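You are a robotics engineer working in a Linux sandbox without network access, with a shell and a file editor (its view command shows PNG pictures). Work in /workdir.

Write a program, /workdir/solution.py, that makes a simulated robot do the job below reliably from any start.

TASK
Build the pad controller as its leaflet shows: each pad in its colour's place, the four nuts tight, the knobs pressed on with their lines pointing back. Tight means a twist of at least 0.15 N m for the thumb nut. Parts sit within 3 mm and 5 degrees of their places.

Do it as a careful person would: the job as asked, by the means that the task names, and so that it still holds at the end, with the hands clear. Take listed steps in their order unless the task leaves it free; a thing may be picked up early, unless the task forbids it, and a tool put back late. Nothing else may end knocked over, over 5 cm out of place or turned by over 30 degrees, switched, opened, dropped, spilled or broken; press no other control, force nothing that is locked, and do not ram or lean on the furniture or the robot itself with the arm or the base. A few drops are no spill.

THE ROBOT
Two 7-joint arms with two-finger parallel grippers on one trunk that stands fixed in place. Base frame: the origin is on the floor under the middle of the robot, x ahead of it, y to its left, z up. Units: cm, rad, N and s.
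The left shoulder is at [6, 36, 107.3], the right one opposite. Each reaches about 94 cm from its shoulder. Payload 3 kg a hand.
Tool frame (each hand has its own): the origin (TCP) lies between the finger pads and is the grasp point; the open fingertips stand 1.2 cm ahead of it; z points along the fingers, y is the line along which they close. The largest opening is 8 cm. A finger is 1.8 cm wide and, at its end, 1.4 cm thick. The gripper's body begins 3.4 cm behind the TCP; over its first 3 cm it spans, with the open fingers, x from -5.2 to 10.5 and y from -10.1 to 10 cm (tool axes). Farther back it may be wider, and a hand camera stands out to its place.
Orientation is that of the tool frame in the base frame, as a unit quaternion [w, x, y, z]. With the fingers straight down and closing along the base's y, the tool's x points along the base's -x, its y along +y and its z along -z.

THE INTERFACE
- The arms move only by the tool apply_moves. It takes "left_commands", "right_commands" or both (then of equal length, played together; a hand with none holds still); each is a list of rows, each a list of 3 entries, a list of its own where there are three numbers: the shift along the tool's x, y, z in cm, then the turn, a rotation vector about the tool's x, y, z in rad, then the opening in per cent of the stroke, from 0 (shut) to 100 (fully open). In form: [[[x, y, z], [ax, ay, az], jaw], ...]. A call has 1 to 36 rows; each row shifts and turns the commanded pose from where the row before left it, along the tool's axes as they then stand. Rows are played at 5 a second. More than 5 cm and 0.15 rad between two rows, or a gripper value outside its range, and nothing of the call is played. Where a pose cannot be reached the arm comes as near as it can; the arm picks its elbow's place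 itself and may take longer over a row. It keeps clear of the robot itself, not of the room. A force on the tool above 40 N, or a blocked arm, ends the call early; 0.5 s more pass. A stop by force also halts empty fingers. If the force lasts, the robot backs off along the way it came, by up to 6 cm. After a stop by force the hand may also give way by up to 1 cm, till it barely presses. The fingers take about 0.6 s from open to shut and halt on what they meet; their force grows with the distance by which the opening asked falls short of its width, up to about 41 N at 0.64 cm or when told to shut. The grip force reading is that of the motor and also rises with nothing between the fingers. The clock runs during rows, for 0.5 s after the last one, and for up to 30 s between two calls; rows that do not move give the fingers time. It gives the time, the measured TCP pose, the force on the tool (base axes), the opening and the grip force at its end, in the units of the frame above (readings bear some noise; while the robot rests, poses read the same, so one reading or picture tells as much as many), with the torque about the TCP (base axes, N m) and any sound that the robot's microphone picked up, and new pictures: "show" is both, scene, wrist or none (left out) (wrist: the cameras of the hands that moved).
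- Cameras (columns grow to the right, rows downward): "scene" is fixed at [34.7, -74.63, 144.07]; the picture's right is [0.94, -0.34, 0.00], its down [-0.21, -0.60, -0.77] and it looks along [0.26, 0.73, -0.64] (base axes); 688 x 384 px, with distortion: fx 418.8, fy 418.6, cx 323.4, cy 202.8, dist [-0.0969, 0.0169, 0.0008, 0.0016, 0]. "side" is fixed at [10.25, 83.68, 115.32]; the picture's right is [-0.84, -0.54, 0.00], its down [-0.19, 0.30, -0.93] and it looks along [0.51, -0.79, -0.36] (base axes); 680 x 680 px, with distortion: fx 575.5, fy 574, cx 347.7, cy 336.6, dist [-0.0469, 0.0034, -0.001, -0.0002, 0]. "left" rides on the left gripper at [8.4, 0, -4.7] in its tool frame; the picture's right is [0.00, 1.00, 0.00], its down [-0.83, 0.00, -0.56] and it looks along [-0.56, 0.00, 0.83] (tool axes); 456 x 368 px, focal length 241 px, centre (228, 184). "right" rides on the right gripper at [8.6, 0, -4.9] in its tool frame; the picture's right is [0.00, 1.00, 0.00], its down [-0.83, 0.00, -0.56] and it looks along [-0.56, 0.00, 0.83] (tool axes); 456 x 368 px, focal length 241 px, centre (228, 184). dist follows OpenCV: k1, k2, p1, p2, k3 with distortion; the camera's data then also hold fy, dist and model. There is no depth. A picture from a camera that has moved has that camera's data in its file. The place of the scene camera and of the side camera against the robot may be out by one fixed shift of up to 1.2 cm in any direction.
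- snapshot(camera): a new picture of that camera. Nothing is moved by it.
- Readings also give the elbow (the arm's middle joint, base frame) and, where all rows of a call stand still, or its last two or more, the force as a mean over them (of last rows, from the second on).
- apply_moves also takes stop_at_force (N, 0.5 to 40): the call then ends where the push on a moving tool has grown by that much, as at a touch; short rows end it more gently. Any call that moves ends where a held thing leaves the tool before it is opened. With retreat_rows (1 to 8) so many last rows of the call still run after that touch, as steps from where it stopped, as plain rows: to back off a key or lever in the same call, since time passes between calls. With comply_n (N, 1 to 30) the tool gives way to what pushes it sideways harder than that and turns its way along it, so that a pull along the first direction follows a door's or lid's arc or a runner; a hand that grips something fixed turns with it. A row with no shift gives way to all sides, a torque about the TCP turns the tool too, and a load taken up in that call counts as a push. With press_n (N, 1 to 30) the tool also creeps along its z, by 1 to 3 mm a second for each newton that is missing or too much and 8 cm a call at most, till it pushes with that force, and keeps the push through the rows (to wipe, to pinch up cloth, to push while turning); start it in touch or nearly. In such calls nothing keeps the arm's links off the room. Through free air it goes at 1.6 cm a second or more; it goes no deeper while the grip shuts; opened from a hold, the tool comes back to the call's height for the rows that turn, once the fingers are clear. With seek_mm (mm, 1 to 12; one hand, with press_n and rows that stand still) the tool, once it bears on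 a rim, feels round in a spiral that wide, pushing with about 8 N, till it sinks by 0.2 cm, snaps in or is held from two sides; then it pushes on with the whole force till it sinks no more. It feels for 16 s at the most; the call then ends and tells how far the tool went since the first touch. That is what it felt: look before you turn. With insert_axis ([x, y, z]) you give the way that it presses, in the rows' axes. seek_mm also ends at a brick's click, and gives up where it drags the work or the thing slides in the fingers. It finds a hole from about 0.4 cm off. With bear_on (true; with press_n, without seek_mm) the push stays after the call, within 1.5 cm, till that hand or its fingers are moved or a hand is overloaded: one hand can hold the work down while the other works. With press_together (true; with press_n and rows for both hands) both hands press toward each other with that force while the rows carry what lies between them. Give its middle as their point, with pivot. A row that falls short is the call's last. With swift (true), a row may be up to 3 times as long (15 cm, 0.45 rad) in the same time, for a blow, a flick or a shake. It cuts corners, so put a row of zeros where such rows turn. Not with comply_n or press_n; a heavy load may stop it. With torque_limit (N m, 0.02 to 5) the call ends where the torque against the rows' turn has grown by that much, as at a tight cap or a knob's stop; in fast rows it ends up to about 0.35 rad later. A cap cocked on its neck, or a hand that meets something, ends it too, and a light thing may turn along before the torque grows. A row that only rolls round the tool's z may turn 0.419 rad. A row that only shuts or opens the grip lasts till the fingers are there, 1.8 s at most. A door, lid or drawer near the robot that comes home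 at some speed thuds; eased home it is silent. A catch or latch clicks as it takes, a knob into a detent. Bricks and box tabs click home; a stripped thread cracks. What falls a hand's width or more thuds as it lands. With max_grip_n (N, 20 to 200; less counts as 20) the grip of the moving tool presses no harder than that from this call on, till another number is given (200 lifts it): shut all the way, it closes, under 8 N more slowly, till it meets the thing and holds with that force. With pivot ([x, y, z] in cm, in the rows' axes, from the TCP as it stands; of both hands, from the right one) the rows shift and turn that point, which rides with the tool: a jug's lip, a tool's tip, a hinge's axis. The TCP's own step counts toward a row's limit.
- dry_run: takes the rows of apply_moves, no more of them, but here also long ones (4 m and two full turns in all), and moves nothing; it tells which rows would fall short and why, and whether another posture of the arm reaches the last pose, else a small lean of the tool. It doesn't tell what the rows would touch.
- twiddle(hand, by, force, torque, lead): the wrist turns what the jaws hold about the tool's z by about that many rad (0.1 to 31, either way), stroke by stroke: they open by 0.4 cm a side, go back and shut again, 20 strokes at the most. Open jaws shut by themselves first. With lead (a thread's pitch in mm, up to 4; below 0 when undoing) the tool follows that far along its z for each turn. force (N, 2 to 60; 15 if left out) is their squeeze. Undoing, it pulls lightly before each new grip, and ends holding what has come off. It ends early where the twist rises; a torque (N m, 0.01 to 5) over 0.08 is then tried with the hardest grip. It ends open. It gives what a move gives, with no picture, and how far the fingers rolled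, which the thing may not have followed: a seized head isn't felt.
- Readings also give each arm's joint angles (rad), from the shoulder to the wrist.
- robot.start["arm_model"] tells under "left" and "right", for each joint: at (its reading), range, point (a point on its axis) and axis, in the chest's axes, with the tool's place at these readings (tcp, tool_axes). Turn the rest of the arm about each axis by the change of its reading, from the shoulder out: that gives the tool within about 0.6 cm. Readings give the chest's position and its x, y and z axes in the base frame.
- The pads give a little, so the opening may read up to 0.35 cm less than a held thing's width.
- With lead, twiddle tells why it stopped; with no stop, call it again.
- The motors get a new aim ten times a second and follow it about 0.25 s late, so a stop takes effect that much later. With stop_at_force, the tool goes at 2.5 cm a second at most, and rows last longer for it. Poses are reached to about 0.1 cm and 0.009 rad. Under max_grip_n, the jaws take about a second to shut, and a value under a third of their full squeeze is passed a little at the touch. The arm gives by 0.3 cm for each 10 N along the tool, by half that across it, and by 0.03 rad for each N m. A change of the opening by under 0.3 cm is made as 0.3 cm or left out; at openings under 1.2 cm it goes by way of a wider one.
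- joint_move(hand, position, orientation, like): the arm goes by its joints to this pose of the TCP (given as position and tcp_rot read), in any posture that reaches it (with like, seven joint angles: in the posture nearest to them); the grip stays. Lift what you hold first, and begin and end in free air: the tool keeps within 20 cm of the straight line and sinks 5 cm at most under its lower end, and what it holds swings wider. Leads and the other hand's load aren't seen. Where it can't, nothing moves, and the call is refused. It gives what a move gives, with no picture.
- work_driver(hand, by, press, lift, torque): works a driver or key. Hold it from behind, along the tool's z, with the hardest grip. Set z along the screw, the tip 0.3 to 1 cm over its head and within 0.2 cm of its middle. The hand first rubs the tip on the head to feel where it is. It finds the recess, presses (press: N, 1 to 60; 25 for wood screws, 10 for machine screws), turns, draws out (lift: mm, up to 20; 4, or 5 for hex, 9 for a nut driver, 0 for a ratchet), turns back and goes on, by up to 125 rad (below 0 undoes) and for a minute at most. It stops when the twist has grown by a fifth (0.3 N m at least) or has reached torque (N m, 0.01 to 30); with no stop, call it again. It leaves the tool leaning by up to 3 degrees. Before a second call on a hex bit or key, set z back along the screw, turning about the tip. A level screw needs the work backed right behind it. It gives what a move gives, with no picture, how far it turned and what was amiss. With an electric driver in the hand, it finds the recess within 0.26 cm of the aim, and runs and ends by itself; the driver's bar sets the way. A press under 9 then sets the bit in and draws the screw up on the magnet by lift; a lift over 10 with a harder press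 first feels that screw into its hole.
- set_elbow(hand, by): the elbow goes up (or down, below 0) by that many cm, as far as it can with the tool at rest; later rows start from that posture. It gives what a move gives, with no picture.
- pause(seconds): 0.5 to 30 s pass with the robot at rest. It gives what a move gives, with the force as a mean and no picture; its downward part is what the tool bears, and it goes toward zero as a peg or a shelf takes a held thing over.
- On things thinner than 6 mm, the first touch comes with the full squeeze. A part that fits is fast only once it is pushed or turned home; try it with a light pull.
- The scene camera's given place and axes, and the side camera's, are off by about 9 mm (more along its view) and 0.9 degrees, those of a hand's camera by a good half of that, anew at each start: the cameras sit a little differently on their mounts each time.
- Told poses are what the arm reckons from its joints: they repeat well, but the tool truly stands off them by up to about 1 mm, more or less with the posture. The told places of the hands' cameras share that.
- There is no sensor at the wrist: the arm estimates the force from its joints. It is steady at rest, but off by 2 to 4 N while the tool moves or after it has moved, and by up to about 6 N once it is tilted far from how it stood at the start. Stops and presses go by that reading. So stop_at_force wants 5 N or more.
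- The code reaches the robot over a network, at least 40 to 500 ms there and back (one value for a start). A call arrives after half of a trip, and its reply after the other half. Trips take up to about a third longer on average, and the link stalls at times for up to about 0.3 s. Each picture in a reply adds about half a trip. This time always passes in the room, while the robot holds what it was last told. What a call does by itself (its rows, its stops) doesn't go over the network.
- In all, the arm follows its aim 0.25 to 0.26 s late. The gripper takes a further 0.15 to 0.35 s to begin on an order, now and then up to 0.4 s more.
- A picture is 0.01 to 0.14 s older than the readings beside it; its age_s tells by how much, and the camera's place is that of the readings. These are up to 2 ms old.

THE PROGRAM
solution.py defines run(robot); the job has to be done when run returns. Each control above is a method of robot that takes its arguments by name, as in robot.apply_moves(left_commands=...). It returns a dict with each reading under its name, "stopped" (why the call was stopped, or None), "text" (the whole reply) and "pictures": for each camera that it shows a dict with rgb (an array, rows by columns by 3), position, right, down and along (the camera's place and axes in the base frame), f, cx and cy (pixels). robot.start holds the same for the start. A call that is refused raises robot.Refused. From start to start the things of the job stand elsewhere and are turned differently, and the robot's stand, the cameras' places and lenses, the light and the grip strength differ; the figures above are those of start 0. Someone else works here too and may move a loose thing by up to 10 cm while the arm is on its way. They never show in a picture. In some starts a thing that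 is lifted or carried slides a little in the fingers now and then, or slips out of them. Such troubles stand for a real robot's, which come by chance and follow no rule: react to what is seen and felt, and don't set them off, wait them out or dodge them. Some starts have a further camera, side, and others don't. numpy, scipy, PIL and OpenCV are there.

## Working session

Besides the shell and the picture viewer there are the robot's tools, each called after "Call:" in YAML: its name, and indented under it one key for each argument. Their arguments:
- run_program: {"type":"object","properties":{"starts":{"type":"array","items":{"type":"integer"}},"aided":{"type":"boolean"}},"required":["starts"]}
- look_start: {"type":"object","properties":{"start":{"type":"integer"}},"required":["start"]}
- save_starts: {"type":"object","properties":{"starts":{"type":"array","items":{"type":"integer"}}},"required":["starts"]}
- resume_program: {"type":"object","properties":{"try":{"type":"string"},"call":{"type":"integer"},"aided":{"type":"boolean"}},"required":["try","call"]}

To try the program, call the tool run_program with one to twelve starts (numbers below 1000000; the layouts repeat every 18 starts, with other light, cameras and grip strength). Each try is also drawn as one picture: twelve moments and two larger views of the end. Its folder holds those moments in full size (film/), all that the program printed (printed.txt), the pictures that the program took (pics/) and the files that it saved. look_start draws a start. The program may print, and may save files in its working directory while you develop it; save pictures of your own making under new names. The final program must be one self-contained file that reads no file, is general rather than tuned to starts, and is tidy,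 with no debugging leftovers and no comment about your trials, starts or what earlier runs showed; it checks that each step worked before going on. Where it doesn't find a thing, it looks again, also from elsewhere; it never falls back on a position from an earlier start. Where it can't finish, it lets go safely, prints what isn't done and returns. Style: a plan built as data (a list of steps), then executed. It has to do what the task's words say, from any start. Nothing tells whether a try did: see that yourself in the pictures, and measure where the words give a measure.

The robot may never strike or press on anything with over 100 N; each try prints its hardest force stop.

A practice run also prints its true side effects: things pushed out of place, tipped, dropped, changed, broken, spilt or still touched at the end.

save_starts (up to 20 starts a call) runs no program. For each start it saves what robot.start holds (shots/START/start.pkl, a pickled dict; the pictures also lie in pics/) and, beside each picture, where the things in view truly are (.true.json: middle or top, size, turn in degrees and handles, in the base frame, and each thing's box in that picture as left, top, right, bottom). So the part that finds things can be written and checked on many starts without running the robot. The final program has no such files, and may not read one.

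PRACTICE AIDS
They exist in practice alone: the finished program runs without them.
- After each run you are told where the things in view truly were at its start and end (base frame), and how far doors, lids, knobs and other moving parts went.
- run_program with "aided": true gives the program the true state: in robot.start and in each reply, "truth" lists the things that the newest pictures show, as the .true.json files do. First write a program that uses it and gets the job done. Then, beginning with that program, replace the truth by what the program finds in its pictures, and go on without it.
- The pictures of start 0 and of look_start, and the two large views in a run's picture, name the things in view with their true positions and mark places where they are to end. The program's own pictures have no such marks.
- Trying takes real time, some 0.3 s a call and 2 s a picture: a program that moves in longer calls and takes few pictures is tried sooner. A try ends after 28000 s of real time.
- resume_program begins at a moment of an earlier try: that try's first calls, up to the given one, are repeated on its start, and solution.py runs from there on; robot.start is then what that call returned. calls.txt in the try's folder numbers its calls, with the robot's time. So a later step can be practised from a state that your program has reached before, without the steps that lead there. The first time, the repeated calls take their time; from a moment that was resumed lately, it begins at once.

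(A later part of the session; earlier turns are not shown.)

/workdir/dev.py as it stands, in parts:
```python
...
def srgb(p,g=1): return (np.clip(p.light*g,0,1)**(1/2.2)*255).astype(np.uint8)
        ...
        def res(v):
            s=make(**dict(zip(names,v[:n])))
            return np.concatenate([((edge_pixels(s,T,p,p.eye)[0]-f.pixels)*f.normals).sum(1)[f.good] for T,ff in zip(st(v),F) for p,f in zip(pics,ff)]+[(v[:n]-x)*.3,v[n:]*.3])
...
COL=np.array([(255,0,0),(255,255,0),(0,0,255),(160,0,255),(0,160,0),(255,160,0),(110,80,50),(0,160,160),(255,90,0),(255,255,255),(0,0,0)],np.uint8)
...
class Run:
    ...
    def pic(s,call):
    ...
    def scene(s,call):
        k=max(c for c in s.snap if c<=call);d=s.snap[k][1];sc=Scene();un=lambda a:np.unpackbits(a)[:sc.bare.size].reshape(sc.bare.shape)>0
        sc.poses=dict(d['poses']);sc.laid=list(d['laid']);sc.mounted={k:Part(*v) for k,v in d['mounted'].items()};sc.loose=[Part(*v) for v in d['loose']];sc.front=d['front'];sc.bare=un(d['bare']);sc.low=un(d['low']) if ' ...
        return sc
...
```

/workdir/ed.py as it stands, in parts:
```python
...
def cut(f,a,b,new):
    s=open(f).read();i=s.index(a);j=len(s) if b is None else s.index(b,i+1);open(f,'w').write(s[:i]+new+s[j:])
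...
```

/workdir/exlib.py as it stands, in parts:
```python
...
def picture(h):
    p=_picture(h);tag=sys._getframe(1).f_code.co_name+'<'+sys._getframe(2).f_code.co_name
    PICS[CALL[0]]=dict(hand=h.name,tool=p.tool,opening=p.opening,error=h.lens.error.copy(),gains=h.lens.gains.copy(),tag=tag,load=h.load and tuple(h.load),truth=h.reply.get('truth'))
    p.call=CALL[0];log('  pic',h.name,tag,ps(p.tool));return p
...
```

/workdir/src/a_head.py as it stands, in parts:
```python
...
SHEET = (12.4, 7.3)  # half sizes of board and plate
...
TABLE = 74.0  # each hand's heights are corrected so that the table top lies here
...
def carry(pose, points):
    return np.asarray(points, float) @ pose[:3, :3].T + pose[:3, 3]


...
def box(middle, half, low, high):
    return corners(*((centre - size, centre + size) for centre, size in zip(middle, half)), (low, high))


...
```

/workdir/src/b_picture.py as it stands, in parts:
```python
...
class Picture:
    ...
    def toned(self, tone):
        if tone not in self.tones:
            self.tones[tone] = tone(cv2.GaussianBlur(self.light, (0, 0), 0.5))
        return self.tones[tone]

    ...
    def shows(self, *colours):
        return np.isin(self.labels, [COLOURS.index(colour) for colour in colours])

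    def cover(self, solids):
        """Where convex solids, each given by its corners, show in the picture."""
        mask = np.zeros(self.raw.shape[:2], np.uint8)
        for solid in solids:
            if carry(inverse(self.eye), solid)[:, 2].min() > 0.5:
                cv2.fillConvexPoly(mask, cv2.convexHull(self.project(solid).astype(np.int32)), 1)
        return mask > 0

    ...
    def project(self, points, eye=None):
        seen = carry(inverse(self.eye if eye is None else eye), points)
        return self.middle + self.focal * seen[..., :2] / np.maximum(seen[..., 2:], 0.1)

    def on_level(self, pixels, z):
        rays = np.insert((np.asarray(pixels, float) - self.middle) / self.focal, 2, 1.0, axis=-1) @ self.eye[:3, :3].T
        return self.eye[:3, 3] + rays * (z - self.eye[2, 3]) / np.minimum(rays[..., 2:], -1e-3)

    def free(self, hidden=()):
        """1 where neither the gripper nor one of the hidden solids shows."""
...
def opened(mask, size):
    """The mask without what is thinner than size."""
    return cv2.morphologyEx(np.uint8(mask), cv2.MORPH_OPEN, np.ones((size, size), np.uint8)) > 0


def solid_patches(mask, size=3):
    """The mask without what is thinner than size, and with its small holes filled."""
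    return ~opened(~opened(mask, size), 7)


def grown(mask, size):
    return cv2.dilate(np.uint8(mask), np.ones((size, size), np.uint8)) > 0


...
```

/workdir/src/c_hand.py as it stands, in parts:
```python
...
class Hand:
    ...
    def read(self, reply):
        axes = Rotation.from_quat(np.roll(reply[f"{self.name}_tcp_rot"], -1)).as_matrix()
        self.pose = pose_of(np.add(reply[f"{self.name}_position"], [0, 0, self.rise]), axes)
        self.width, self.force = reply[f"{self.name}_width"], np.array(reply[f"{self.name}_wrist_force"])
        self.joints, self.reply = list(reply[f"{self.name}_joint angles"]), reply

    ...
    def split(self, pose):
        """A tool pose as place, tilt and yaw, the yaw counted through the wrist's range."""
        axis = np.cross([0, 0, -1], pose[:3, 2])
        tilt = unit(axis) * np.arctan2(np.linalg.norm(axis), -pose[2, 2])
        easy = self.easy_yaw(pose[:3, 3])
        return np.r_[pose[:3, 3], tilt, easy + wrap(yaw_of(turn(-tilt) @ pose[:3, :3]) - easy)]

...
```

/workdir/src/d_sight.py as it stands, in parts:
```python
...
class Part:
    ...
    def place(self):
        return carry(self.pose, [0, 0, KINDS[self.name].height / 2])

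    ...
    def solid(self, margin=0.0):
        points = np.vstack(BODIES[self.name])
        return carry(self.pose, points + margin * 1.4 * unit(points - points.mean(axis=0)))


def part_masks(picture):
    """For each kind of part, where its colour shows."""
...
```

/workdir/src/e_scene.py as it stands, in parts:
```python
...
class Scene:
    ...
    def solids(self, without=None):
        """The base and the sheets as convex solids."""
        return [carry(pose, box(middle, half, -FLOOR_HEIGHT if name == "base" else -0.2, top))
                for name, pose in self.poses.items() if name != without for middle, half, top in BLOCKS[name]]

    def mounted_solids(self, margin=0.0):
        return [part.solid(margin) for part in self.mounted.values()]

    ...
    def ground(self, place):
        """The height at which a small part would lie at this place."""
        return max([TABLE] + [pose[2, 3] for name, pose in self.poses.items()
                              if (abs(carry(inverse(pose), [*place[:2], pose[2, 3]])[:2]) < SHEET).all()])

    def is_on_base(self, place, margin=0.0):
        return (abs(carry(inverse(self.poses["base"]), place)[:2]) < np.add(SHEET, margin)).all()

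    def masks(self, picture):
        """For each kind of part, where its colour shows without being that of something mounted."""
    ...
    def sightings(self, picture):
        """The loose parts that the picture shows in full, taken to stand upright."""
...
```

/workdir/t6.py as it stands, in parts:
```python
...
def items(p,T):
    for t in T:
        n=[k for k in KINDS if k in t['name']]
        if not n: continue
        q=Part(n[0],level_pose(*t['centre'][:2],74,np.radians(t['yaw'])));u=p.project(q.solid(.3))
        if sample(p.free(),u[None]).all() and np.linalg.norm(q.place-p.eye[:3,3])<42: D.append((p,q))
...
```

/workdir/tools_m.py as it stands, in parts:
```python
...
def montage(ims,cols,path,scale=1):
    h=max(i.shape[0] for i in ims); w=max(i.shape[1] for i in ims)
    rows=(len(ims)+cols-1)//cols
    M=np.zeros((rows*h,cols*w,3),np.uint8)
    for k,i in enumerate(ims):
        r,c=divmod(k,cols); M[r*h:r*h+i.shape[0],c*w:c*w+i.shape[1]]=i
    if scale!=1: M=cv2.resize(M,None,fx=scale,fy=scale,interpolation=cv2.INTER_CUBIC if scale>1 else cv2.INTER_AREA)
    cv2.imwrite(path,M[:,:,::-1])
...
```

```bash
cd /workdir; sed -n 331,520p src/g_job.py; cat dev.py; cat ex17.py
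```

```text
    def inspect(self, hand, spot):
        """Looks at the nut or knob on a spot from two sides; returns how high it stands over the plate."""
        scene, part = self.scene, self.scene.mounted[spot]
        plate, easy, pictures = scene.poses["plate"], hand.easy_yaw(part.place), []
        hand.jaw = 4.0
        for turned in sorted((-1.5, 1.5), key=lambda turned: abs(easy + turned - hand.split(hand.aim)[6])):
            self.travel(hand, tool_pose(carry(plate, [*spot, 6]), easy + turned))
            pictures.append(hand.picture())
        starts = [Part(part.name, plate @ level_pose(*spot, rise)) for rise in (0, 0.5)]
        found = max((fit_part(start, pictures, (8, 6, 4, 3, 2), UPRIGHT) for start in starts), key=lambda found: found.count)
        if found.share < 0.45 or scene.pin_under(Part(part.name, found.pose)) != spot:
            self.fallen.append(scene.mounted.pop(spot))
            raise Trouble(f"the {part.name} isn't in its place")
        part.pose = found.pose
        return found.pose[2, 3] - plate[2, 3]

    def check_pads(self, pockets, pictures):
        """Makes sure that the pads' colours show where their tops should be."""
        for pocket in pockets:
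            pad = self.scene.mounted[pocket]
            top = carry(pad.pose, corners(*[np.linspace(-1.25, 1.25, 11)] * 2, (1.5,)))
            shown = np.hstack([sample(np.uint8(part_masks(picture)[pad.name]), picture.project(top)[None])
                               [sample(picture.free(), picture.project(top)[None]) > 0] for picture in pictures])
            if shown.sum() < 0.88 * len(shown):
                self.fallen.append(self.scene.mounted.pop(pocket))
                self.done.discard(pocket)
                raise Trouble(f"a {pad.name} pad doesn't sit in its pocket")

    def seat_pad(self, pocket):
        scene, colour = self.scene, self.order[POCKETS.index(pocket)]
        neighbours = [np.subtract(spot, pocket) for spot in scene.mounted if apart(spot, pocket) < 5]
        hemmed_in = all(any(abs(step[axis]) > 1 for step in neighbours) for axis in (0, 1))
        hand = self.fetch(colour, carry(scene.poses["board"], [*pocket, 0]), 0.8 if hemmed_in else GRIP_HEIGHT)
        pad = Part(colour, self.bring_over(hand, pocket, 2.7, around(4)))
        self.fit_on(hand, pad.pose, 1.65 if neighbours else 0.9, 0.17)
        hand.load, width, across = None, hand.width, hand.aim[:3, 1]
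        crowd = sum(scene.poses["board"][:3, :2] @ step @ across for step in neighbours)
        if abs(crowd) > 2:  # one finger stands between two pads, so the hand gives way as it opens
            hand.set_jaw(width + 0.4)
            hand.play(moved(hand.aim, -0.2 * np.sign(crowd) * across))
        hand.release(width + 0.8)
        scene.mounted[pocket] = pad
        self.check_pads([pocket], [hand.picture()])

    def stroke(self, hand, place, by, grip):
        """Takes the nut whose foot is at this place afresh, and turns it on; the fingers slip once it is tight."""
        pose = tool_pose(place + [0, 0, 0.45 + TIP], hand.easy_yaw(place) + by / 2)
        hand.set_jaw(2.6)
        hand.roll(hand.split(hand.aim)[6] - hand.split(pose)[6])
        hand.go(pose, step=0.8)
        hand.set_jaw(0, max_grip_n=grip)
        if abs(hand.width - KINDS["nut"].width) > 0.25:
            hand.release(2.6)
            raise Trouble("the fingers didn't close on the nut")
        hand.roll(by)

    def screw_nut(self, stud):
        scene = self.scene
        seat = carry(scene.poses["plate"], [*stud, 0])
        if stud not in scene.mounted:
            hand = self.fetch("nut", seat)
            nut = Part("nut", self.bring_over(hand, stud, 2.6, around(24)))
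            self.fit_on(hand, nut.pose, 1.45, 0.75)
            scene.mounted[stud] = nut
            hand.release(2.8)
        hand = self.hand_for(seat)
        rise = self.inspect(hand, stud)
        seat[:2] = scene.mounted[stud].place[:2]
        for height in np.arange(np.clip(rise, 0, 0.55), -0.08, -PITCH * 4.6 / (2 * np.pi)):
            self.stroke(hand, seat + [0, 0, max(0, height)], 4.6, 20)
        hand.set_jaw(2.6, max_grip_n=200)
        tight = any(hand.twiddle(6, force=25, lead=10 * PITCH, torque=0.17) for _ in range(3))
        self.stroke(hand, seat, 1.6, 38)
        hand.release(2.8)
        if self.inspect(hand, stud) > 0.25 or not tight:
            raise Trouble("the nut isn't tight")

    def retake_knob(self, shaft):
        """Takes hold of a knob that stands on its shaft."""
        hand = self.hand_for(self.scene.mounted[shaft].place)
        self.inspect(hand, shaft)
        knob = self.scene.mounted[shaft].pose
        grips = [Choice(0, tool_pose(carry(knob, [0, 0, 0.5 + TIP]), yaw), 2.8) for yaw in around(24)]
        hand.jaw, pose = 2.8, self.choose(hand, grips).pose
        self.travel(hand, moved(pose, [0, 0, 2.5]))
        hand.go(pose, step=0.5)
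        hand.set_jaw(0, max_grip_n=200)
        if abs(hand.width - KINDS["knob"].width) > 0.3:
            hand.release(2.8)
            raise Trouble("the fingers didn't close on the knob")
        hand.load = Load("knob", inverse(hand.pose) @ knob, hand.width)
        return hand

    def press_knob(self, shaft):
        scene = self.scene
        if shaft in scene.mounted:
            hand, forces = self.retake_knob(shaft), [0]
        else:
            hand, forces = self.fetch("knob", carry(scene.poses["plate"], [*shaft, 0])), [29, 33]
            self.fit_on(hand, moved(self.bring_over(hand, shaft, 2.8, [0]), [0, 0, 0.13]), 1.6, 0.4)
        scene.mounted.pop(shaft, None)
        for force in forces:
            if hand.press(force) or hand.tug():
                scene.mounted[shaft] = Part("knob", hand.pose @ hand.load.pose)
                return hand.release(3.0)
        raise Trouble("the knob isn't fast on its shaft")

    def unload(self, hand):
        """Takes note of what the hand has dropped, or puts down what it holds."""
        if hand.has_dropped():
            name, pose, hand.load = hand.load.name, hand.pose @ hand.load.pose, None
            if name in KINDS:
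                self.fallen.append(Part(name, pose))
            else:
                self.scene.poses[name] = pose
                self.stray.add(name)
        if hand.pose[2, 3] < TABLE + 6.5:
            hand.play(moved(hand.aim, [0, 0, np.clip(TABLE + 8 - hand.aim[2, 3], 0, 3)]), step=0.7)
        if hand.load and hand.load.name in KINDS:
            self.set_aside(hand, hand)
        elif hand.load:
            self.put_back(hand)

    def recover(self):
        """Frees the hands, and sees to whatever has fallen, has moved or lies where it doesn't belong."""
        for hand in self.hands:
            self.unload(hand)
        while self.fallen:
            part = self.fallen[-1]
            self.retrieve(self.nearest_hand(part.place), part.name, part.place)
            self.fallen.pop()
        for name in list(self.stray):
            hand = self.nearest_hand(self.trestles[name][:3, 3])
            self.locate_sheet(hand, name)
            if self.is_seated(name, self.scene.poses[name], 0.5, 1.3):
                self.ease_down(name)
                self.locate_sheet(hand, name)
            if not self.accept_sheet(name, self.scene.poses[name]):
                self.pick_sheet(hand, name, self.trestles[name])
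                self.put_back(hand)
        if self.scene.laid:
            self.measure(self.nearest_hand(self.scene.poses["base"][:3, 3]))

    def withdraw(self):
        """Leaves the hands empty and clear."""
        for hand, _ in product(self.hands, range(3)):
            with suppress(Trouble, hand.robot.Refused):
                self.unload(hand)
                self.park(hand)


Step = namedtuple("Step", "title action goal")
PLAN = [
    Step("find the parts", Builder.survey, "survey"),
    Step("read the leaflet", Builder.read_leaflet, "leaflet"),
    Step("bring the base within reach", Builder.draw_base, "base"),
    Step("lay the board on the base", Builder.lay_sheet, "board"),
    *(Step(f"seat pad {index + 1}", Builder.seat_pad, POCKETS[index]) for index in (0, 1, 2, 3, 4, 6, 7, 5)),
    Step("lay the face plate over the pads", Builder.lay_sheet, "plate"),
    *(Step(f"tighten nut {index + 1}", Builder.screw_nut, STUDS[index]) for index in (0, 3, 1, 2)),
    *(Step(f"press on knob {index + 1}", Builder.press_knob, shaft) for index, shaft in enumerate(SHAFTS)),
]


def run(robot):
    builder, failures, troubled = Builder(robot), Counter(), False
    while (pending := [step for step in PLAN if step.goal not in builder.done]) and failures[pending[0].goal] < 8:
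        step = pending[0]
        try:
            if troubled:
                builder.recover()
            else:
                step.action(builder, step.goal)
                builder.done.add(step.goal)
            troubled = False
        except (Trouble, robot.Refused) as trouble:
            print(f"{step.title}: {trouble}")
            failures[step.goal] += 1
            troubled = True
    builder.withdraw()
    print("Not done: " + "; ".join(step.title for step in pending) if pending else "The controller is built.")
import glob,pickle,json,sys,os
for _f in sorted(glob.glob('/workdir/src/[a-y]_*.py')): exec(compile(open(_f).read(),_f,'exec'))
from tools_m import montage,pk
np.set_printoptions(suppress=True,precision=3,linewidth=200)
def lens_axes(data): return Rotation.from_matrix(np.stack([data['right'],data['down'],data['along']],axis=1)).as_matrix()
def mkpic(d,lens,opening=8,mount=(8.55,0,-4.8)):
    C=lens_axes(d);R=C@LENS_AXES.T
    return Picture(d,lens,d['position']-R@np.array(mount),opening)
def srgb(p,g=1): return (np.clip(p.light*g,0,1)**(1/2.2)*255).astype(np.uint8)
def overlay(p,items,k=2,g=1,held=(),gamma=np.asarray):
    I=cv2.resize(srgb(p,g),None,fx=k,fy=k,interpolation=cv2.INTER_CUBIC)
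    fr=p.free(held)
    cs,_=cv2.findContours(cv2.resize(fr,None,fx=k,fy=k,interpolation=cv2.INTER_NEAREST),cv2.RETR_LIST,cv2.CHAIN_APPROX_NONE);cv2.drawContours(I,cs,-1,(0,255,0),1)
    for shape,pose in items:
        if callable(shape): shape=shape(pose,p)
        f=search_edges(shape,pose,p,gamma(cv2.GaussianBlur(p.light,(0,0),.5)),fr,1.5);uv=edge_pixels(shape,pose,p,p.eye)[0]
        for u,q,s,gd in zip(uv,f.pixels,f.seen,f.good):
            if s: cv2.circle(I,tuple((u*k-.5).round().astype(int).tolist()),1,(255,0,255) if gd and np.linalg.norm(u-q)<.9 else (0,255,255),-1)
    return I
def crop(p,items,P,r=40,k=5,g=1,gamma=np.asarray,held=()):
    I=overlay(p,items,k,g,held,gamma);u=(p.project(np.array(P))*k).astype(int);I=cv2.copyMakeBorder(I,r*k,r*k,r*k,r*k,0)
    u=np.clip(u,0,np.array(p.raw.shape[1::-1])*k)
    return I[u[1]:u[1]+2*r*k,u[0]:u[0]+2*r*k]
def ps(T): return f'[{T[0,3]:.3f} {T[1,3]:.3f} {T[2,3]:.3f} yaw {yaw_of(T):.4f} tilt {T[0,2]:.4f} {T[1,2]:.4f}]'
def dims(make,x0,pose,pics,freedoms=LEVEL,spans=(3,2,2,1.5,1.5),gamma=np.asarray):
    from scipy.optimize import least_squares
    names=list(x0);x=np.array([x0[n] for n in names],float);n=len(names)
    poses=pose if isinstance(pose,list) else [pose]
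    for span in spans:
        sh=make(**dict(zip(names,x)))
        F=[[search_edges(sh,T,p,gamma(cv2.GaussianBlur(p.light,(0,0),.5)),p.free(),span) for p in pics] for T in poses]
        def st(v):
            out=[]
            for i,T in enumerate(poses):
                c=np.zeros(6);c[list(freedoms)]=v[n+i*len(freedoms):n+(i+1)*len(freedoms)];out.append(nudged(T,c))
            return out
        def res(v):
            s=make(**dict(zip(names,v[:n])))
            return np.concatenate([((edge_pixels(s,T,p,p.eye)[0]-f.pixels)*f.normals).sum(1)[f.good] for T,ff in zip(st(v),F) for p,f in zip(pics,ff)]+[(v[:n]-x)*.3,v[n:]*.3])
        s=least_squares(res,np.r_[x,np.zeros(len(freedoms)*len(poses))],loss='cauchy',f_scale=.3,max_nfev=20)
        x=s.x[:n];poses=st(s.x)
    print(len(s.fun),np.median(abs(s.fun)).round(3),{a:round(float(b),3) for a,b in zip(names,x)})
    for T in poses[:4]: print('   ',ps(T))
    return make(**dict(zip(names,x))),poses
def lp(run,tag,lens=None):
    d=pickle.load(open(glob.glob(f'/workdir/runs/{run:03d}_*/{tag}.pk')[0],'rb'))
    T=d['told'];lens=lens or Lens(d['error'].copy(),np.ones(3))
    return Picture(dict(f=d['f'],cx=d['mid'][0],cy=d['mid'][1],position=T[:3,3],right=T[:3,0],down=T[:3,1],along=T[:3,2],rgb=d['raw']),lens,d['tool'][:3,3],d['opening'])
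def sh(run,tags,cols=3,scale=1.4,g=1.5,path='/workdir/tmp/m1.png'):
    montage([srgb(lp(run,t),g)[::-1,::-1] for t in tags.split()],cols,path,scale)
def lq(path,lens=None):
    d=pickle.load(open(path,'rb'));T=d['told'];lens=lens or Lens(d['error'].copy(),np.ones(3))
    return Picture(dict(f=d['f'],cx=d['mid'][0],cy=d['mid'][1],position=T[:3,3],right=T[:3,0],down=T[:3,1],along=T[:3,2],rgb=d['raw']),lens,d['tool'][:3,3],d['opening'])
def data(s):
    d=glob.glob(f'/workdir/runs/0[12][90]_start{s}')[0];P={}
    for h in 'lr':
        lens=Lens(np.zeros(6),np.ones(3))
        for k in 'sc':
            for i in range(4): P[f'{h}{k}{i}']=lq(f'{d}/{h}{k}{i}.pk',lens)
    return P,pickle.load(open(f'{d}/truth.pk','rb'))
def ortho(p,z,x=(30,105),y=(-72,60),s=6):
    X,Y=np.meshgrid(np.arange(x[1],x[0],-1/s),np.arange(y[1],y[0],-1/s),indexing='ij')
    W=np.stack([X,Y,0*X+z],-1);uv=p.project(W);d=W-p.eye[:3,3]
    return sample(p.light,uv),sample(p.free(),uv)*(-d[...,2]/np.linalg.norm(d,axis=-1))
def mosaic(pics,z=74,**k):
    O=[ortho(p,z,**k) for p in pics];I=np.stack([o[0] for o in O]);b=np.argmax([o[1] for o in O],0)
    return (np.clip(np.take_along_axis(I,b[None,...,None],0)[0]*1.5,0,1)**(1/2.2)*255).astype(np.uint8)
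COL=np.array([(255,0,0),(255,255,0),(0,0,255),(160,0,255),(0,160,0),(255,160,0),(110,80,50),(0,160,160),(255,90,0),(255,255,255),(0,0,0)],np.uint8)
def cal(s):
    P,T=data(s);o=pickle.load(open('/workdir/tmp/res.pk','rb'))[s]
    for h in 'lr': P[h+'s0'].lens.error,P[h+'s0'].lens.gains=o[h]
    return P,T,o
from PIL import Image
class Run:
    def __init__(s,name):
        s.dir=sorted(glob.glob(f'/workdir/runs/{name}*'),key=len)[0];d=pickle.load(open(s.dir+'/debug.pk','rb'));s.pics,s.snap=d['pics'],d['snap']
    def pic(s,call):
        m=s.pics[call];fs=sorted(glob.glob(s.dir+'/pics/*_left.png')+glob.glob(s.dir+'/pics/*_right.png'),key=lambda f:int(os.path.basename(f).split('_')[0]))
        k=len(fs)-len(s.pics)+sorted(s.pics).index(call);told=m['tool']@MOUNT
        def off(i):
            d=json.load(open(fs[i][:-4]+'.json'));return np.linalg.norm(np.array(d['position'])[:2]-told[:2,3])+30*np.linalg.norm(np.array(d['along'])-told[:3,2])>0.7
        f=fs[next(i for i in range(k,-1,-1) if not off(i))][:-4]
        d=json.load(open(f+'.json'));d['rgb']=np.array(Image.open(f+'.png').convert('RGB'))
        p=Picture(d,Lens(m['error'].copy(),m['gains'].copy()),m['tool'][:3,3],m['opening']);p.meta=m;p.call=call
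        assert abs(p.tool-m['tool']).max()<2e-3,(p.tool,m['tool'])
        return p
    def scene(s,call):
        k=max(c for c in s.snap if c<=call);d=s.snap[k][1];sc=Scene();un=lambda a:np.unpackbits(a)[:sc.bare.size].reshape(sc.bare.shape)>0
        sc.poses=dict(d['poses']);sc.laid=list(d['laid']);sc.mounted={k:Part(*v) for k,v in d['mounted'].items()};sc.loose=[Part(*v) for v in d['loose']];sc.front=d['front'];sc.bare=un(d['bare']);sc.low=un(d['low']) if 'low' in d else d['ceiling']<=7
        return sc
    def show(s,calls,cols=3,scale=1.2,g=1.5,path='/workdir/tmp/m1.png'):
        montage([srgb(s.pic(c),g)[::-1,::-1] for c in calls],cols,path,scale)

def pcrop(p,part,r=28,k=5,g=1.5): return crop(p,[(partial(part_shape,part.name),part.pose)],part.place,r,k,g,LOOKS[part.name].tone)
import random
RNG=[None];DROPS=Counter();P_PART=0.3;P_SHEET=0.75
_travel=Worker.travel
def travel(b,hand,goal,alone=True):
    if RNG[0] is None: RNG[0]=random.Random(int(hand.robot.start['pictures']['left']['rgb'].sum()))
    key=len(b.done)
    if hand.load and DROPS[key]<1 and RNG[0].random()<(P_PART if hand.load.name in KINDS else P_SHEET) and apart(hand.aim[:3,3],goal[:3,3])>6:
        b.park(b.other(hand));DROPS[key]+=1
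        rows=hand.rows(b.route(hand,goal),2.5);k=RNG[0].randrange(min(len(rows),34))
        rows=rows[:k+2]
        for r in rows[k:]: r[2]=min(100,(hand.width+0.7)/0.08)
        rows.append([[0,0,0],[0,0,0],rows[-1][2]])
        log('DROP',hand.load.name,k,len(rows))
        hand.read(hand.robot.apply_moves(**{hand.name+'_commands':rows[:36]}))
        for r in rows[:36]: hand.aim=nudged(hand.aim,np.r_[r[0],r[1]])
        if hand.reply['stopped']: hand.aim=hand.pose
        hand.set_jaw(0)
    return _travel(b,hand,goal,alone)
Worker.travel=travel
```

```bash
cd /workdir; cat > t14.py <<'EOF'
from dev import *
R=Run('035_start66');out=[]
for c in (1164,1166,1168):
    p=R.pic(c);sc=R.scene(c);m=sc.masks(p)['knob']
    known = p.shows("wood", "brass", "orange") | p.cover(sc.solids());rim=grown(p.free()==0,3)
    u=p.project(np.array([71.5,6.6,77.7]))
    for contour in cv2.findContours(np.uint8(m), cv2.RETR_EXTERNAL, cv2.CHAIN_APPROX_NONE)[0]:
        pixels=contour[:,0]+.5
        if np.linalg.norm(pixels-u,axis=1).min()>25: continue
        g=sc.ground(p.on_level(pixels.mean(0),TABLE+2));o=np.float32(p.on_level(pixels,g+1)[:,:2])
        print(c,len(pixels),cv2.contourArea(contour)/max(1,cv2.contourArea(cv2.convexHull(contour))),cv2.contourArea(o),cv2.minAreaRect(o))
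    I=srgb(p,1.5);J=I.copy();J[m]=(255,0,255)
    x,y=u.astype(int)
    for K in (I,J):
        K=cv2.copyMakeBorder(K,50,50,50,50,0);out.append(cv2.resize(K[y:y+100,x:x+100],None,fx=3,fy=3,interpolation=cv2.INTER_NEAREST))
montage(out,6,'tmp/m1.png',1)
EOF
python t14.py
```

```text
1164 1 0.0 0.0 ((73.59571838378906, 6.87420654296875), (0.0, 0.0), 0.0)
1164 103 0.6115627822944896 3.4592556549923756 ((71.20578002929688, 6.585958480834961), (3.778393030166626, 2.08314847946167), 28.834121704101562)
1166 82 0.7159841479524438 3.0382587571930344 ((71.14601135253906, 6.597112655639648), (3.4402763843536377, 1.7714983224868774), 30.878732681274414)
1168 138 0.38640429338103754 4.0163290156360745 ((70.64820861816406, 6.075261116027832), (5.9622602462768555, 2.864508867263794), 17.210521697998047)
```

View /workdir/tmp/m1.png

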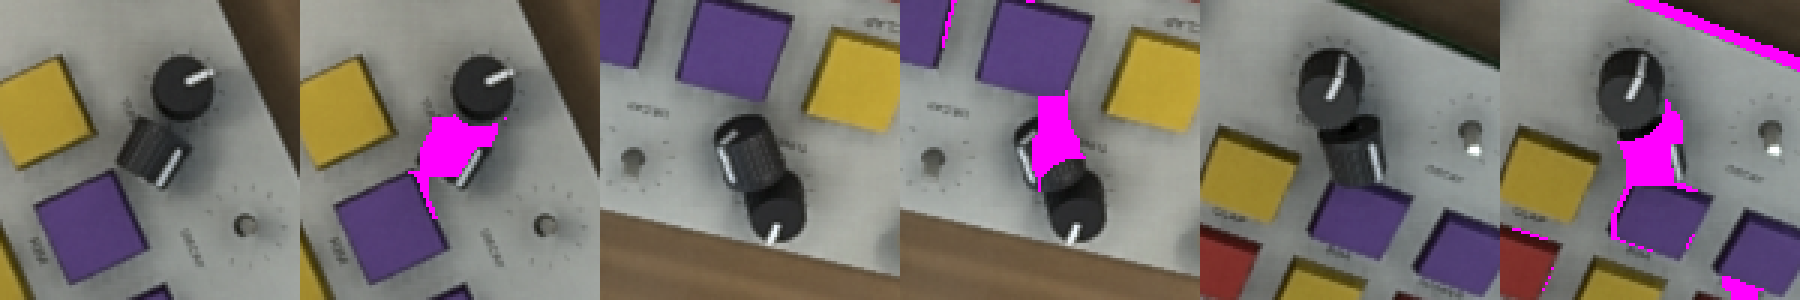

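```bash
cd /workdir; cat t13.py | head -40; grep -H "DROP knob" runs/03[0-5]*/log.txt | head -30
```

```text
from dev import *
from types import SimpleNamespace as NS
rows=pickle.load(open('tmp/knobs.pk','rb'));out=[]
for name,c,h,w,pre,post,yaw in rows:
    R=Run(name);p=R.pic(c);res=[]
    for off in (0,0.2):
        hand=NS(load=Load('knob',nudged(p.meta['load'][1],[0,0,0,0,0,off]),1.85));Builder.check_in_hand(None,hand,p)
        res+=[np.degrees(wrap(yaw_of(p.tool@hand.load.pose)-np.radians(yaw)))]
    out.append(res)
out=np.array(out);print(out.std(0),abs(out).max(0),np.sort(abs(out[:,0]))[-5:])
runs/033_start55/log.txt:1002 DROP knob 18 20
runs/033_start57/log.txt:1101 DROP knob 4 7
runs/033_start59/log.txt:2058 DROP knob 5 8
runs/033_start59/log.txt:2149 DROP knob 7 9
runs/033_start70/log.txt:1021 DROP knob 4 7
runs/035_start66/log.txt:1160 DROP knob 15 18
runs/035_start72/log.txt:1224 DROP knob 8 11
runs/035_start75/log.txt:1267 DROP knob 17 20
runs/035_start77/log.txt:1204 DROP knob 10 13
runs/035_start77/log.txt:1260 DROP knob 11 13
runs/035_start77/log.txt:1327 DROP knob 7 10
```

```bash
cd /workdir; cat > t15.py <<'EOF'
from dev import *
def masks2(self, picture):
    masks, green = part_masks(picture), picture.toned(np.asarray)[..., 1]
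    if "plate" in self.laid:
        plate = picture.cover([carry(self.poses["plate"], box((0, 0), SHEET, 0, 0)), *self.mounted_solids()])
        white = green[plate & picture.shows("white", "black")]
        dark = masks["knob"] & (green < 0.35 * (np.median(white) if len(white) else 1))
        masks["nut"] = np.where(plate, solid_patches(picture.shows("brass"), 5), masks["nut"])
        masks["knob"] = np.where(plate, opened(solid_patches(dark, 2), 6), masks["knob"])
    for part in self.mounted.values():
        masks[part.name] &= ~picture.cover([part.solid(0.15)])
    return {name: mask & (picture.free() > 0) for name, mask in masks.items()}
old=Scene.masks;out=[]
for name,d in (('033_start55',1002),('033_start57',1101),('033_start59',2058),('033_start59',2149),('033_start70',1021),('035_start66',1160),('035_start72',1224),('035_start75',1267),('035_start77',1204),('035_start77',1260),('035_start77',1327)):
    R=Run(name)
    for c in [c for c in sorted(R.pics) if c>d][:3]:
        p=R.pic(c);sc=R.scene(c);res=[]
        for f in (old,masks2):
            Scene.masks=f
            res.append([(tuple(q.place.round(1)),q.doubts) for q in sc.sightings(p) if q.name=='knob' and sc.is_on_base(q.place,1)])
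        print(name,c,*[[(tuple(map(float,a)),b) for a,b in r] for r in res],sep='  |  ')
EOF
python t15.py
```

```text
033_start55  |  1006  |  [((69.2, -10.2, 77.6), 1)]  |  [((69.2, -10.2, 77.6), 1)]
033_start55  |  1008  |  [((69.0, -10.2, 77.6), 1)]  |  [((68.8, -10.2, 77.6), 1)]
033_start55  |  1010  |  []  |  [((69.3, -10.3, 77.6), 1)]
033_start57  |  1105  |  []  |  []
033_start57  |  1107  |  []  |  []
033_start57  |  1109  |  []  |  []
033_start59  |  2062  |  []  |  []
033_start59  |  2064  |  []  |  []
033_start59  |  2066  |  []  |  []
033_start59  |  2154  |  []  |  []
033_start59  |  2156  |  []  |  []
033_start59  |  2158  |  []  |  []
033_start70  |  1025  |  []  |  []
033_start70  |  1027  |  []  |  []
033_start70  |  1030  |  []  |  []
035_start66  |  1164  |  []  |  []
035_start66  |  1166  |  []  |  []
035_start66  |  1168  |  []  |  []
035_start72  |  1229  |  []  |  []
035_start72  |  1231  |  []  |  []
035_start72  |  1233  |  []  |  []
035_start75  |  1272  |  [((65.0, 0.8, 77.6), 1)]  |  []
035_start75  |  1277  |  []  |  []
035_start75  |  1279  |  [((65.3, 0.9, 77.6), 1)]  |  [((65.3, 0.9, 77.6), 1)]
035_start77  |  1208  |  []  |  []
035_start77  |  1210  |  []  |  []
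035_start77  |  1212  |  []  |  []
035_start77  |  1265  |  []  |  []
035_start77  |  1267  |  []  |  []
035_start77  |  1269  |  []  |  []
035_start77  |  1332  |  []  |  []
035_start77  |  1334  |  []  |  []
035_start77  |  1337  |  []  |  []
```

```bash
cd /workdir; cat > t14.py <<'EOF'
from dev import *
exec(open('t15.py').read().split('old=Scene')[0].split('\n',1)[1])
Scene.masks=masks2
out=[]
for name,c,P in [('035_start66',c,(71.5,6.6,77.7)) for c in (1164,1166,1168)]+[('035_start75',c,(65.2,0.9,77.6)) for c in (1272,1277,1279)]:
    R=Run(name)
    p=R.pic(c);sc=R.scene(c);m=sc.masks(p)['knob']
    u=p.project(np.array(P))
    for contour in cv2.findContours(np.uint8(m), cv2.RETR_EXTERNAL, cv2.CHAIN_APPROX_NONE)[0]:
        pixels=contour[:,0]+.5
        if np.linalg.norm(pixels-u,axis=1).min()>25: continue
        g=sc.ground(p.on_level(pixels.mean(0),TABLE+2));o=np.float32(p.on_level(pixels,g+1)[:,:2])
        print(c,len(pixels),cv2.contourArea(contour)/max(1,cv2.contourArea(cv2.convexHull(contour))),cv2.contourArea(o),cv2.minAreaRect(o))
    I=srgb(p,1.5);J=I.copy();J[m]=(255,0,255);L=COL[p.labels]
    x,y=u.astype(int)
    for K in (I,J,L):
        K=cv2.copyMakeBorder(K,50,50,50,50,0);out.append(cv2.resize(K[y+10:y+90,x+10:x+90],None,fx=3,fy=3,interpolation=cv2.INTER_NEAREST))
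montage(out,6,'tmp/m1.png',1)
EOF
python t14.py
```

```text
1164 111 0.7053030303030303 4.7543958651294815 ((72.33705139160156, 6.8151397705078125), (4.282683372497559, 2.3173913955688477), 43.09885025024414)
1166 72 0.7434119278779473 3.0339143977507774 ((71.08744049072266, 6.563906669616699), (2.4723873138427734, 2.048214912414551), 40.938995361328125)
1168 103 0.728448275862069 5.22364810335057 ((72.13699340820312, 6.707452297210693), (4.4118218421936035, 2.258368492126465), 24.29359245300293)
1272 124 0.6202380952380953 4.96126646647944 ((64.56745910644531, 2.0178568363189697), (2.73215651512146, 4.391713619232178), 22.790861129760742)
1277 1 0.0 0.0 ((66.15348815917969, 2.3694229125976562), (0.0, 0.0), 0.0)
1277 147 0.6313454903893544 6.013231778582437 ((64.95477294921875, 1.1396465301513672), (5.671481132507324, 2.5797667503356934), 78.96281433105469)
1279 92 0.840630472854641 5.687589912217067 ((65.50439453125, 0.6479434967041016), (2.996549129486084, 3.1119799613952637), 26.254180908203125)
```

View /workdir/tmp/m1.png

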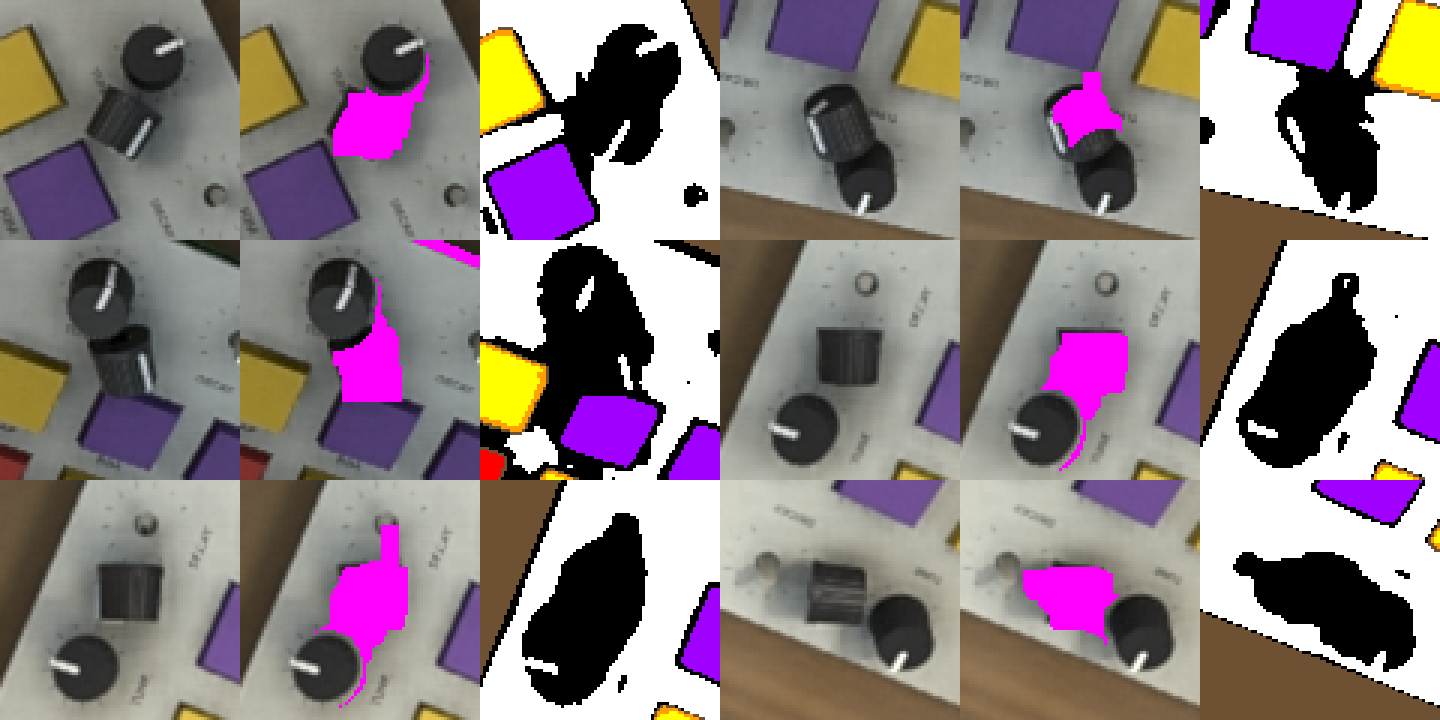

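```bash
cd /workdir; cat > t15.py <<'EOF'
from dev import *
def masks2(self, picture):
    masks, green = part_masks(picture), picture.toned(np.asarray)[..., 1]
    for part in self.mounted.values():
        masks[part.name] &= ~picture.cover([part.solid(0.15)])
    if "plate" in self.laid:
        plate = picture.cover([carry(self.poses["plate"], box((0, 0), SHEET, 0, 0)), *self.mounted_solids()])
        white = green[plate & picture.shows("white", "black")]
        dark = masks["knob"] & (green < TH * (np.median(white) if len(white) else 1))
        masks["nut"] &= ~plate | solid_patches(picture.shows("brass"), 5)
        masks["knob"] &= ~plate | opened(solid_patches(dark), SZ)
    return {name: mask & (picture.free() > 0) for name, mask in masks.items()}
old=Scene.masks;out=[]
import dev
for name,d in (('033_start55',1002),('035_start66',1160),('035_start72',1224),('035_start75',1267)):
    R=Run(name)
    for c in [c for c in sorted(R.pics) if c>d][:3]:
        p=R.pic(c);sc=R.scene(c);res=[]
        for f,TH,SZ in ((old,0,0),(masks2,.35,7),(masks2,.3,5),(masks2,.25,5),(masks2,.25,7)):
            Scene.masks=f
            res.append([(tuple(q.place.round(1))[:2],q.doubts) for q in sc.sightings(p) if q.name=='knob' and sc.is_on_base(q.place,1)])
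        print(name,c,*[[(tuple(map(float,a)),b) for a,b in r] for r in res],sep='  |  ')
EOF
python t15.py
```

```text
033_start55  |  1006  |  [((69.2, -10.2), 1)]  |  [((69.2, -10.2), 1)]  |  [((69.1, -10.2), 1)]  |  [((69.2, -10.2), 1)]  |  [((69.2, -10.2), 1)]
033_start55  |  1008  |  [((69.0, -10.2), 1)]  |  [((69.0, -10.2), 1)]  |  [((69.0, -10.2), 1)]  |  [((69.1, -10.2), 1)]  |  [((69.1, -10.2), 1)]
033_start55  |  1010  |  []  |  [((69.3, -10.3), 1)]  |  [((69.3, -10.3), 1)]  |  [((69.3, -10.3), 1)]  |  [((69.3, -10.3), 1)]
035_start66  |  1164  |  []  |  [((71.5, 6.5), 0)]  |  [((71.5, 6.5), 1)]  |  [((71.5, 6.5), 1)]  |  [((71.5, 6.5), 0)]
035_start66  |  1166  |  []  |  [((71.7, 6.5), 1)]  |  [((71.3, 6.4), 1)]  |  [((71.7, 6.5), 1)]  |  [((71.4, 6.4), 2)]
035_start66  |  1168  |  []  |  [((71.5, 6.5), 1)]  |  [((71.5, 6.5), 1)]  |  [((71.5, 6.5), 1)]  |  [((71.5, 6.5), 1)]
035_start72  |  1229  |  []  |  []  |  []  |  []  |  []
035_start72  |  1231  |  []  |  []  |  []  |  []  |  []
035_start72  |  1233  |  []  |  []  |  []  |  []  |  []
035_start75  |  1272  |  [((65.0, 0.8), 1)]  |  [((65.0, 0.8), 1)]  |  [((65.0, 0.8), 1)]  |  [((65.0, 0.8), 1)]  |  [((65.0, 0.8), 1)]
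035_start75  |  1277  |  []  |  [((65.0, 0.6), 0)]  |  [((65.0, 0.6), 0)]  |  [((65.0, 0.5), 0)]  |  [((65.0, 0.5), 0)]
035_start75  |  1279  |  [((65.3, 0.9), 1)]  |  [((64.8, 0.5), 0)]  |  [((64.8, 0.5), 0)]  |  [((64.8, 0.5), 0)]  |  [((65.3, 0.9), 1)]
```

```bash
cd /workdir; cat ed.py; cat > p6.py <<'EOF'
from ed import *
cut(E,'''        if "plate" in self.laid:
            plate = picture.cover(''','''        return {name: mask & (picture.free() > 0)''','''        for part in self.mounted.values():
            masks[part.name] &= ~picture.cover([part.solid(0.15)])
        if "plate" in self.laid:
            plate = picture.cover([carry(self.poses["plate"], box((0, 0), SHEET, 0, 0)), *self.mounted_solids()])
            white = green[plate & picture.shows("white", "black")]
            dark = masks["knob"] & (green < 0.3 * (np.median(white) if len(white) else 1))
            masks["nut"] &= ~plate | solid_patches(picture.shows("brass"), 5)
            masks["knob"] &= ~plate | opened(solid_patches(dark), 5)
''')
EOF
python p6.py; sed -n 48,66p src/e_scene.py; grep -l Traceback runs/*/printed.txt; awk 'length>120{print FILENAME":"FNR": "length}' src/*.py; python -m pyflakes --version; cat exlib.py
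```

```text
def sub(f,a,b,n=1):
    s=open(f).read();assert s.count(a)>=1,(f,a);open(f,'w').write(s.replace(a,b) if n==0 else s.replace(a,b,n))
def cut(f,a,b,new):
    s=open(f).read();i=s.index(a);j=len(s) if b is None else s.index(b,i+1);open(f,'w').write(s[:i]+new+s[j:])
A,B,C,D,E,F,G=['/workdir/src/'+x for x in 'a_head.py b_picture.py c_hand.py d_sight.py e_scene.py f_moves.py g_job.py'.split()]
        return max([TABLE] + [pose[2, 3] for name, pose in self.poses.items()
                              if (abs(carry(inverse(pose), [*place[:2], pose[2, 3]])[:2]) < SHEET).all()])

    def is_on_base(self, place, margin=0.0):
        return (abs(carry(inverse(self.poses["base"]), place)[:2]) < np.add(SHEET, margin)).all()

    def masks(self, picture):
        """For each kind of part, where its colour shows without being that of something mounted."""
        masks, green = part_masks(picture), picture.toned(np.asarray)[..., 1]
        for part in self.mounted.values():
            masks[part.name] &= ~picture.cover([part.solid(0.15)])
        if "plate" in self.laid:
            plate = picture.cover([carry(self.poses["plate"], box((0, 0), SHEET, 0, 0)), *self.mounted_solids()])
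            white = green[plate & picture.shows("white", "black")]
            dark = masks["knob"] & (green < 0.3 * (np.median(white) if len(white) else 1))
            masks["nut"] &= ~plate | solid_patches(picture.shows("brass"), 5)
            masks["knob"] &= ~plate | opened(solid_patches(dark), 5)
        return {name: mask & (picture.free() > 0) for name, mask in masks.items()}

src/a_head.py:134: 121
src/b_picture.py:295: 129
src/c_hand.py:58: 125
src/c_hand.py:96: 121
src/c_hand.py:163: 125
src/c_hand.py:185: 130
src/d_sight.py:131: 122
src/d_sight.py:147: 122
src/f_moves.py:217: 121
src/f_moves.py:229: 124
src/f_moves.py:247: 123
src/f_moves.py:257: 127
src/g_job.py:75: 125
src/g_job.py:84: 122
src/g_job.py:311: 128
src/g_job.py:340: 125


# ---- debugging
import pickle,sys,traceback,time
np.set_printoptions(suppress=True,precision=3,linewidth=200)
LOG=open('log.txt','w');CALL=[0];PICS={};STATE={}
def log(*a): print(f'{CALL[0]:4d}',*a,file=LOG,flush=True)
def ps(T): return f'[{T[0,3]:.3f} {T[1,3]:.3f} {T[2,3]:.3f} y{yaw_of(T):.3f} t{T[0,2]:.3f} {T[1,2]:.3f}]'
class Spy:
    def __init__(s,r): s.r=r;s.start=r.start;s.Refused=r.Refused
    def __getattr__(s,n):
        def f(**k):
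            CALL[0]+=1;r=getattr(s.r,n)(**k);STATE['reply']=r
            if r.get('truth'): STATE['truth']=r['truth']
            if r.get('stopped') or r.get('sound'): log('  STOP',n,r.get('stopped'),r.get('sound'))
            for l in r['text'].split('\n'):
                if not any(l.startswith(w) for w in ('time_s','left_','right_','chest','left joints','right joints','truth','stopped','stops so')) and n!='twiddle' and l.strip(): log('  TEXT',l[:220])
            if n=='twiddle': log('  twiddle',r['text'][r['text'].find('fingers rolled'):].replace('\n','; ')[:200],r[k['hand']+'_position'],r[k['hand']+'_joint angles'][6],r[k['hand']+'_torque'])
            return r
        return f
_picture=Hand.picture
def picture(h):
    p=_picture(h);tag=sys._getframe(1).f_code.co_name+'<'+sys._getframe(2).f_code.co_name
    PICS[CALL[0]]=dict(hand=h.name,tool=p.tool,opening=p.opening,error=h.lens.error.copy(),gains=h.lens.gains.copy(),tag=tag,load=h.load and tuple(h.load),truth=h.reply.get('truth'))
    p.call=CALL[0];log('  pic',h.name,tag,ps(p.tool));return p
Hand.picture=picture
_fit=fit
def fit(shape,pose,pictures,*a,**k):
    f=_fit(shape,pose,pictures,*a,**k);fr=sys._getframe(1)
    while fr.f_code.co_name.startswith('<') or fr.f_code.co_name=='fit_part': fr=fr.f_back
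    if fr.f_code.co_name not in('sightings','pick','examine','fit_any_way','check_in_hand'): log('  fit',fr.f_code.co_name,'' if callable(shape) else len(shape),ps(f.pose),'d',(f.pose-pose)[:3,3],f'{wrap(yaw_of(f.pose)-yaw_of(pose)):.3f} share {f.share:.2f} {f.count}')
    return f
_play=Hand.play
def play(h,*a,**k):
    try: return _play(h,*a,**k)
    finally:
        n=sys._getframe(1).f_code.co_name
        if n!='picture':
            if n=='go': n=sys._getframe(2).f_code.co_name
            m=-h.miss(a[-1]);log('    mv',h.name[0],n,h.pose[:3,3].round(2),'e',m[:3].round(2),m[3:].round(3),'F',h.force,'w',h.width,'g',h.reply[h.name+'_gripper_force'],'q',' '.join(f'{q:.1f}' for q in h.joints))
Hand.play=play
def trace(cls,name):
    f=getattr(cls,name)
    def g(self,*a,**k):
        sh=lambda x: x.name if isinstance(x,Hand) else f'{x.name}{ps(x.pose)}?{x.doubts}' if isinstance(x,Part) else ps(x) if getattr(x,'shape',0)==(4,4) else x
        log('>',name,*map(sh,a));return f(self,*a,**k)
    setattr(cls,name,g)
for n in 'examine pick set_aside measure drag pick_sheet bring_over retrieve locate_sheet put_back fit_on ease_down'.split(): trace(Builder,n)
for n in ('wiggle','unwind','press','tug'): trace(Hand,n)
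_fpart=fit_part
def fit_part(part,*a,**k):
    f=_fpart(part,*a,**k);n=sys._getframe(1).f_code.co_name
    if n in('pick','sits','examine'): log('  part',n,part.name,ps(f.pose),'d',(f.pose-part.pose)[:3,3],f'{wrap(yaw_of(f.pose)-yaw_of(part.pose)):.3f} share {f.share:.2f} {f.count}',tr(part.name,f.pose))
    return f
def tr(name,pose):
    T=[t for t in STATE.get('truth',[]) if name in t['name'] and 'centre' in t]
    t=min(T,key=lambda t:apart(t['centre'],pose[:3,3]),default=None)
    return '' if t is None else f"true {np.array(t['centre']).round(2)} {t.get('yaw')} tilt {t.get('tilt')} {t.get('foot_top_z')}"
_faw=fit_any_way
def fit_any_way(part,pictures,*g):
    f=_faw(part,pictures,*g);log('  anyway',part.name,ps(f.pose),f'tilt {tilt_of(f.pose):.2f} share {f.share:.2f} {f.count}',tr(part.name,f.pose));return f
_off=Builder.inspect
def inspect(b,hand,spot):
    r=_off(b,hand,spot);part=b.scene.mounted[spot];log('  inspect',part.name,f'{r:.3f}',ps(part.pose),f"askew {np.degrees(wrap(yaw_of(part.pose)-yaw_of(b.scene.poses['plate']))):.1f}",tr(part.name,part.pose));return r
Builder.inspect=inspect
_cih=Builder.check_in_hand
def check_in_hand(b,hand,picture):
    o=hand.load;_cih(b,hand,picture);n=hand.load
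    log('  inhand',n.name,'unseen' if n is o else '',n.pose[:3,3],'d',(n.pose-o.pose)[:3,3],turn_vector(n.pose[:3,:3]@o.pose[:3,:3].T))
Builder.check_in_hand=check_in_hand
_rec=Builder.recover
def recover(b):
    log('== recover');STATE.setdefault('snap',{})[CALL[0]]=('recover',snapshot(b))
    try: _rec(b)
    except Trouble as t: log('!! in recover',t);raise
class Restored(Trouble): pass
Builder.recover=recover
def step(title,f):
    def g(b,*a):
        if RESTORE: restore(b,RESTORE.pop());raise Restored()
        log('==',title,STATE.get('reply',{}).get('time_s'));STATE.setdefault('snap',{})[CALL[0]]=('',snapshot(b))
        try: return f(b,*a)
        except Trouble as t: log('!!',t);raise
    return g
def snapshot(b):
    s=b.scene;pk=np.packbits;P=lambda p:(p.name,p.pose,p.doubts)
    return dict(poses=dict(s.poses),laid=list(s.laid),mounted={k:P(p) for k,p in s.mounted.items()},loose=[P(p) for p in s.loose],front=s.front,bare=pk(s.bare),low=pk(s.low),safe=None if b.safe is None else pk(b.safe),kept=pk(b.kept_clear),
      order=b.order,done=set(b.done),trestles=dict(b.trestles),fallen=[P(p) for p in b.fallen],stray=set(b.stray),hands=[(h.lens.error,h.lens.gains,h.rise,h.jaw,h.aim,h.load and tuple(h.load)) for h in b.hands])
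def restore(b,d):
    s=b.scene;un=lambda a:np.unpackbits(a)[:s.bare.size].reshape(s.bare.shape)>0
    s.poses,s.laid,s.front=d['poses'],d['laid'],d['front'];s.mounted={k:Part(*v) for k,v in d['mounted'].items()};s.loose=[Part(*v) for v in d['loose']];s.bare=un(d['bare']);s.low=un(d['low']) if 'low' in d else d['ceiling']<=7
    b.safe,b.kept_clear,b.order,b.done,b.trestles,b.stray=un(d['safe']),un(d['kept']),d['order'],d['done'],d['trestles'],d['stray'];b.fallen=[Part(*v) for v in d['fallen']]
    for h,(e,g,rise,jaw,aim,load) in zip(b.hands,d['hands']):
        h.lens.error,h.lens.gains,h.rise,h.jaw,h.aim,h.load=e,g,rise,jaw,aim,load and Load(*load);h.read(h.reply)
RESTORE=[]
PLAN[:]=[Step(t,step(t,f),a) for t,f,a in PLAN]
_run=run
def run(robot):
    t0=time.time()
    try: _run(Spy(robot))
    except SystemExit: pass
    except Exception: log(traceback.format_exc());print(traceback.format_exc()[-600:])
    finally:
        print('calls',CALL[0],'pics',len(PICS),'sim',STATE['reply']['time_s'],'real',round(time.time()-t0),'cpu',round(time.process_time()))
        pickle.dump(dict(pics=PICS,snap=STATE.get('snap')),open('debug.pk','wb'))
python3.13: No module named pyflakes
```

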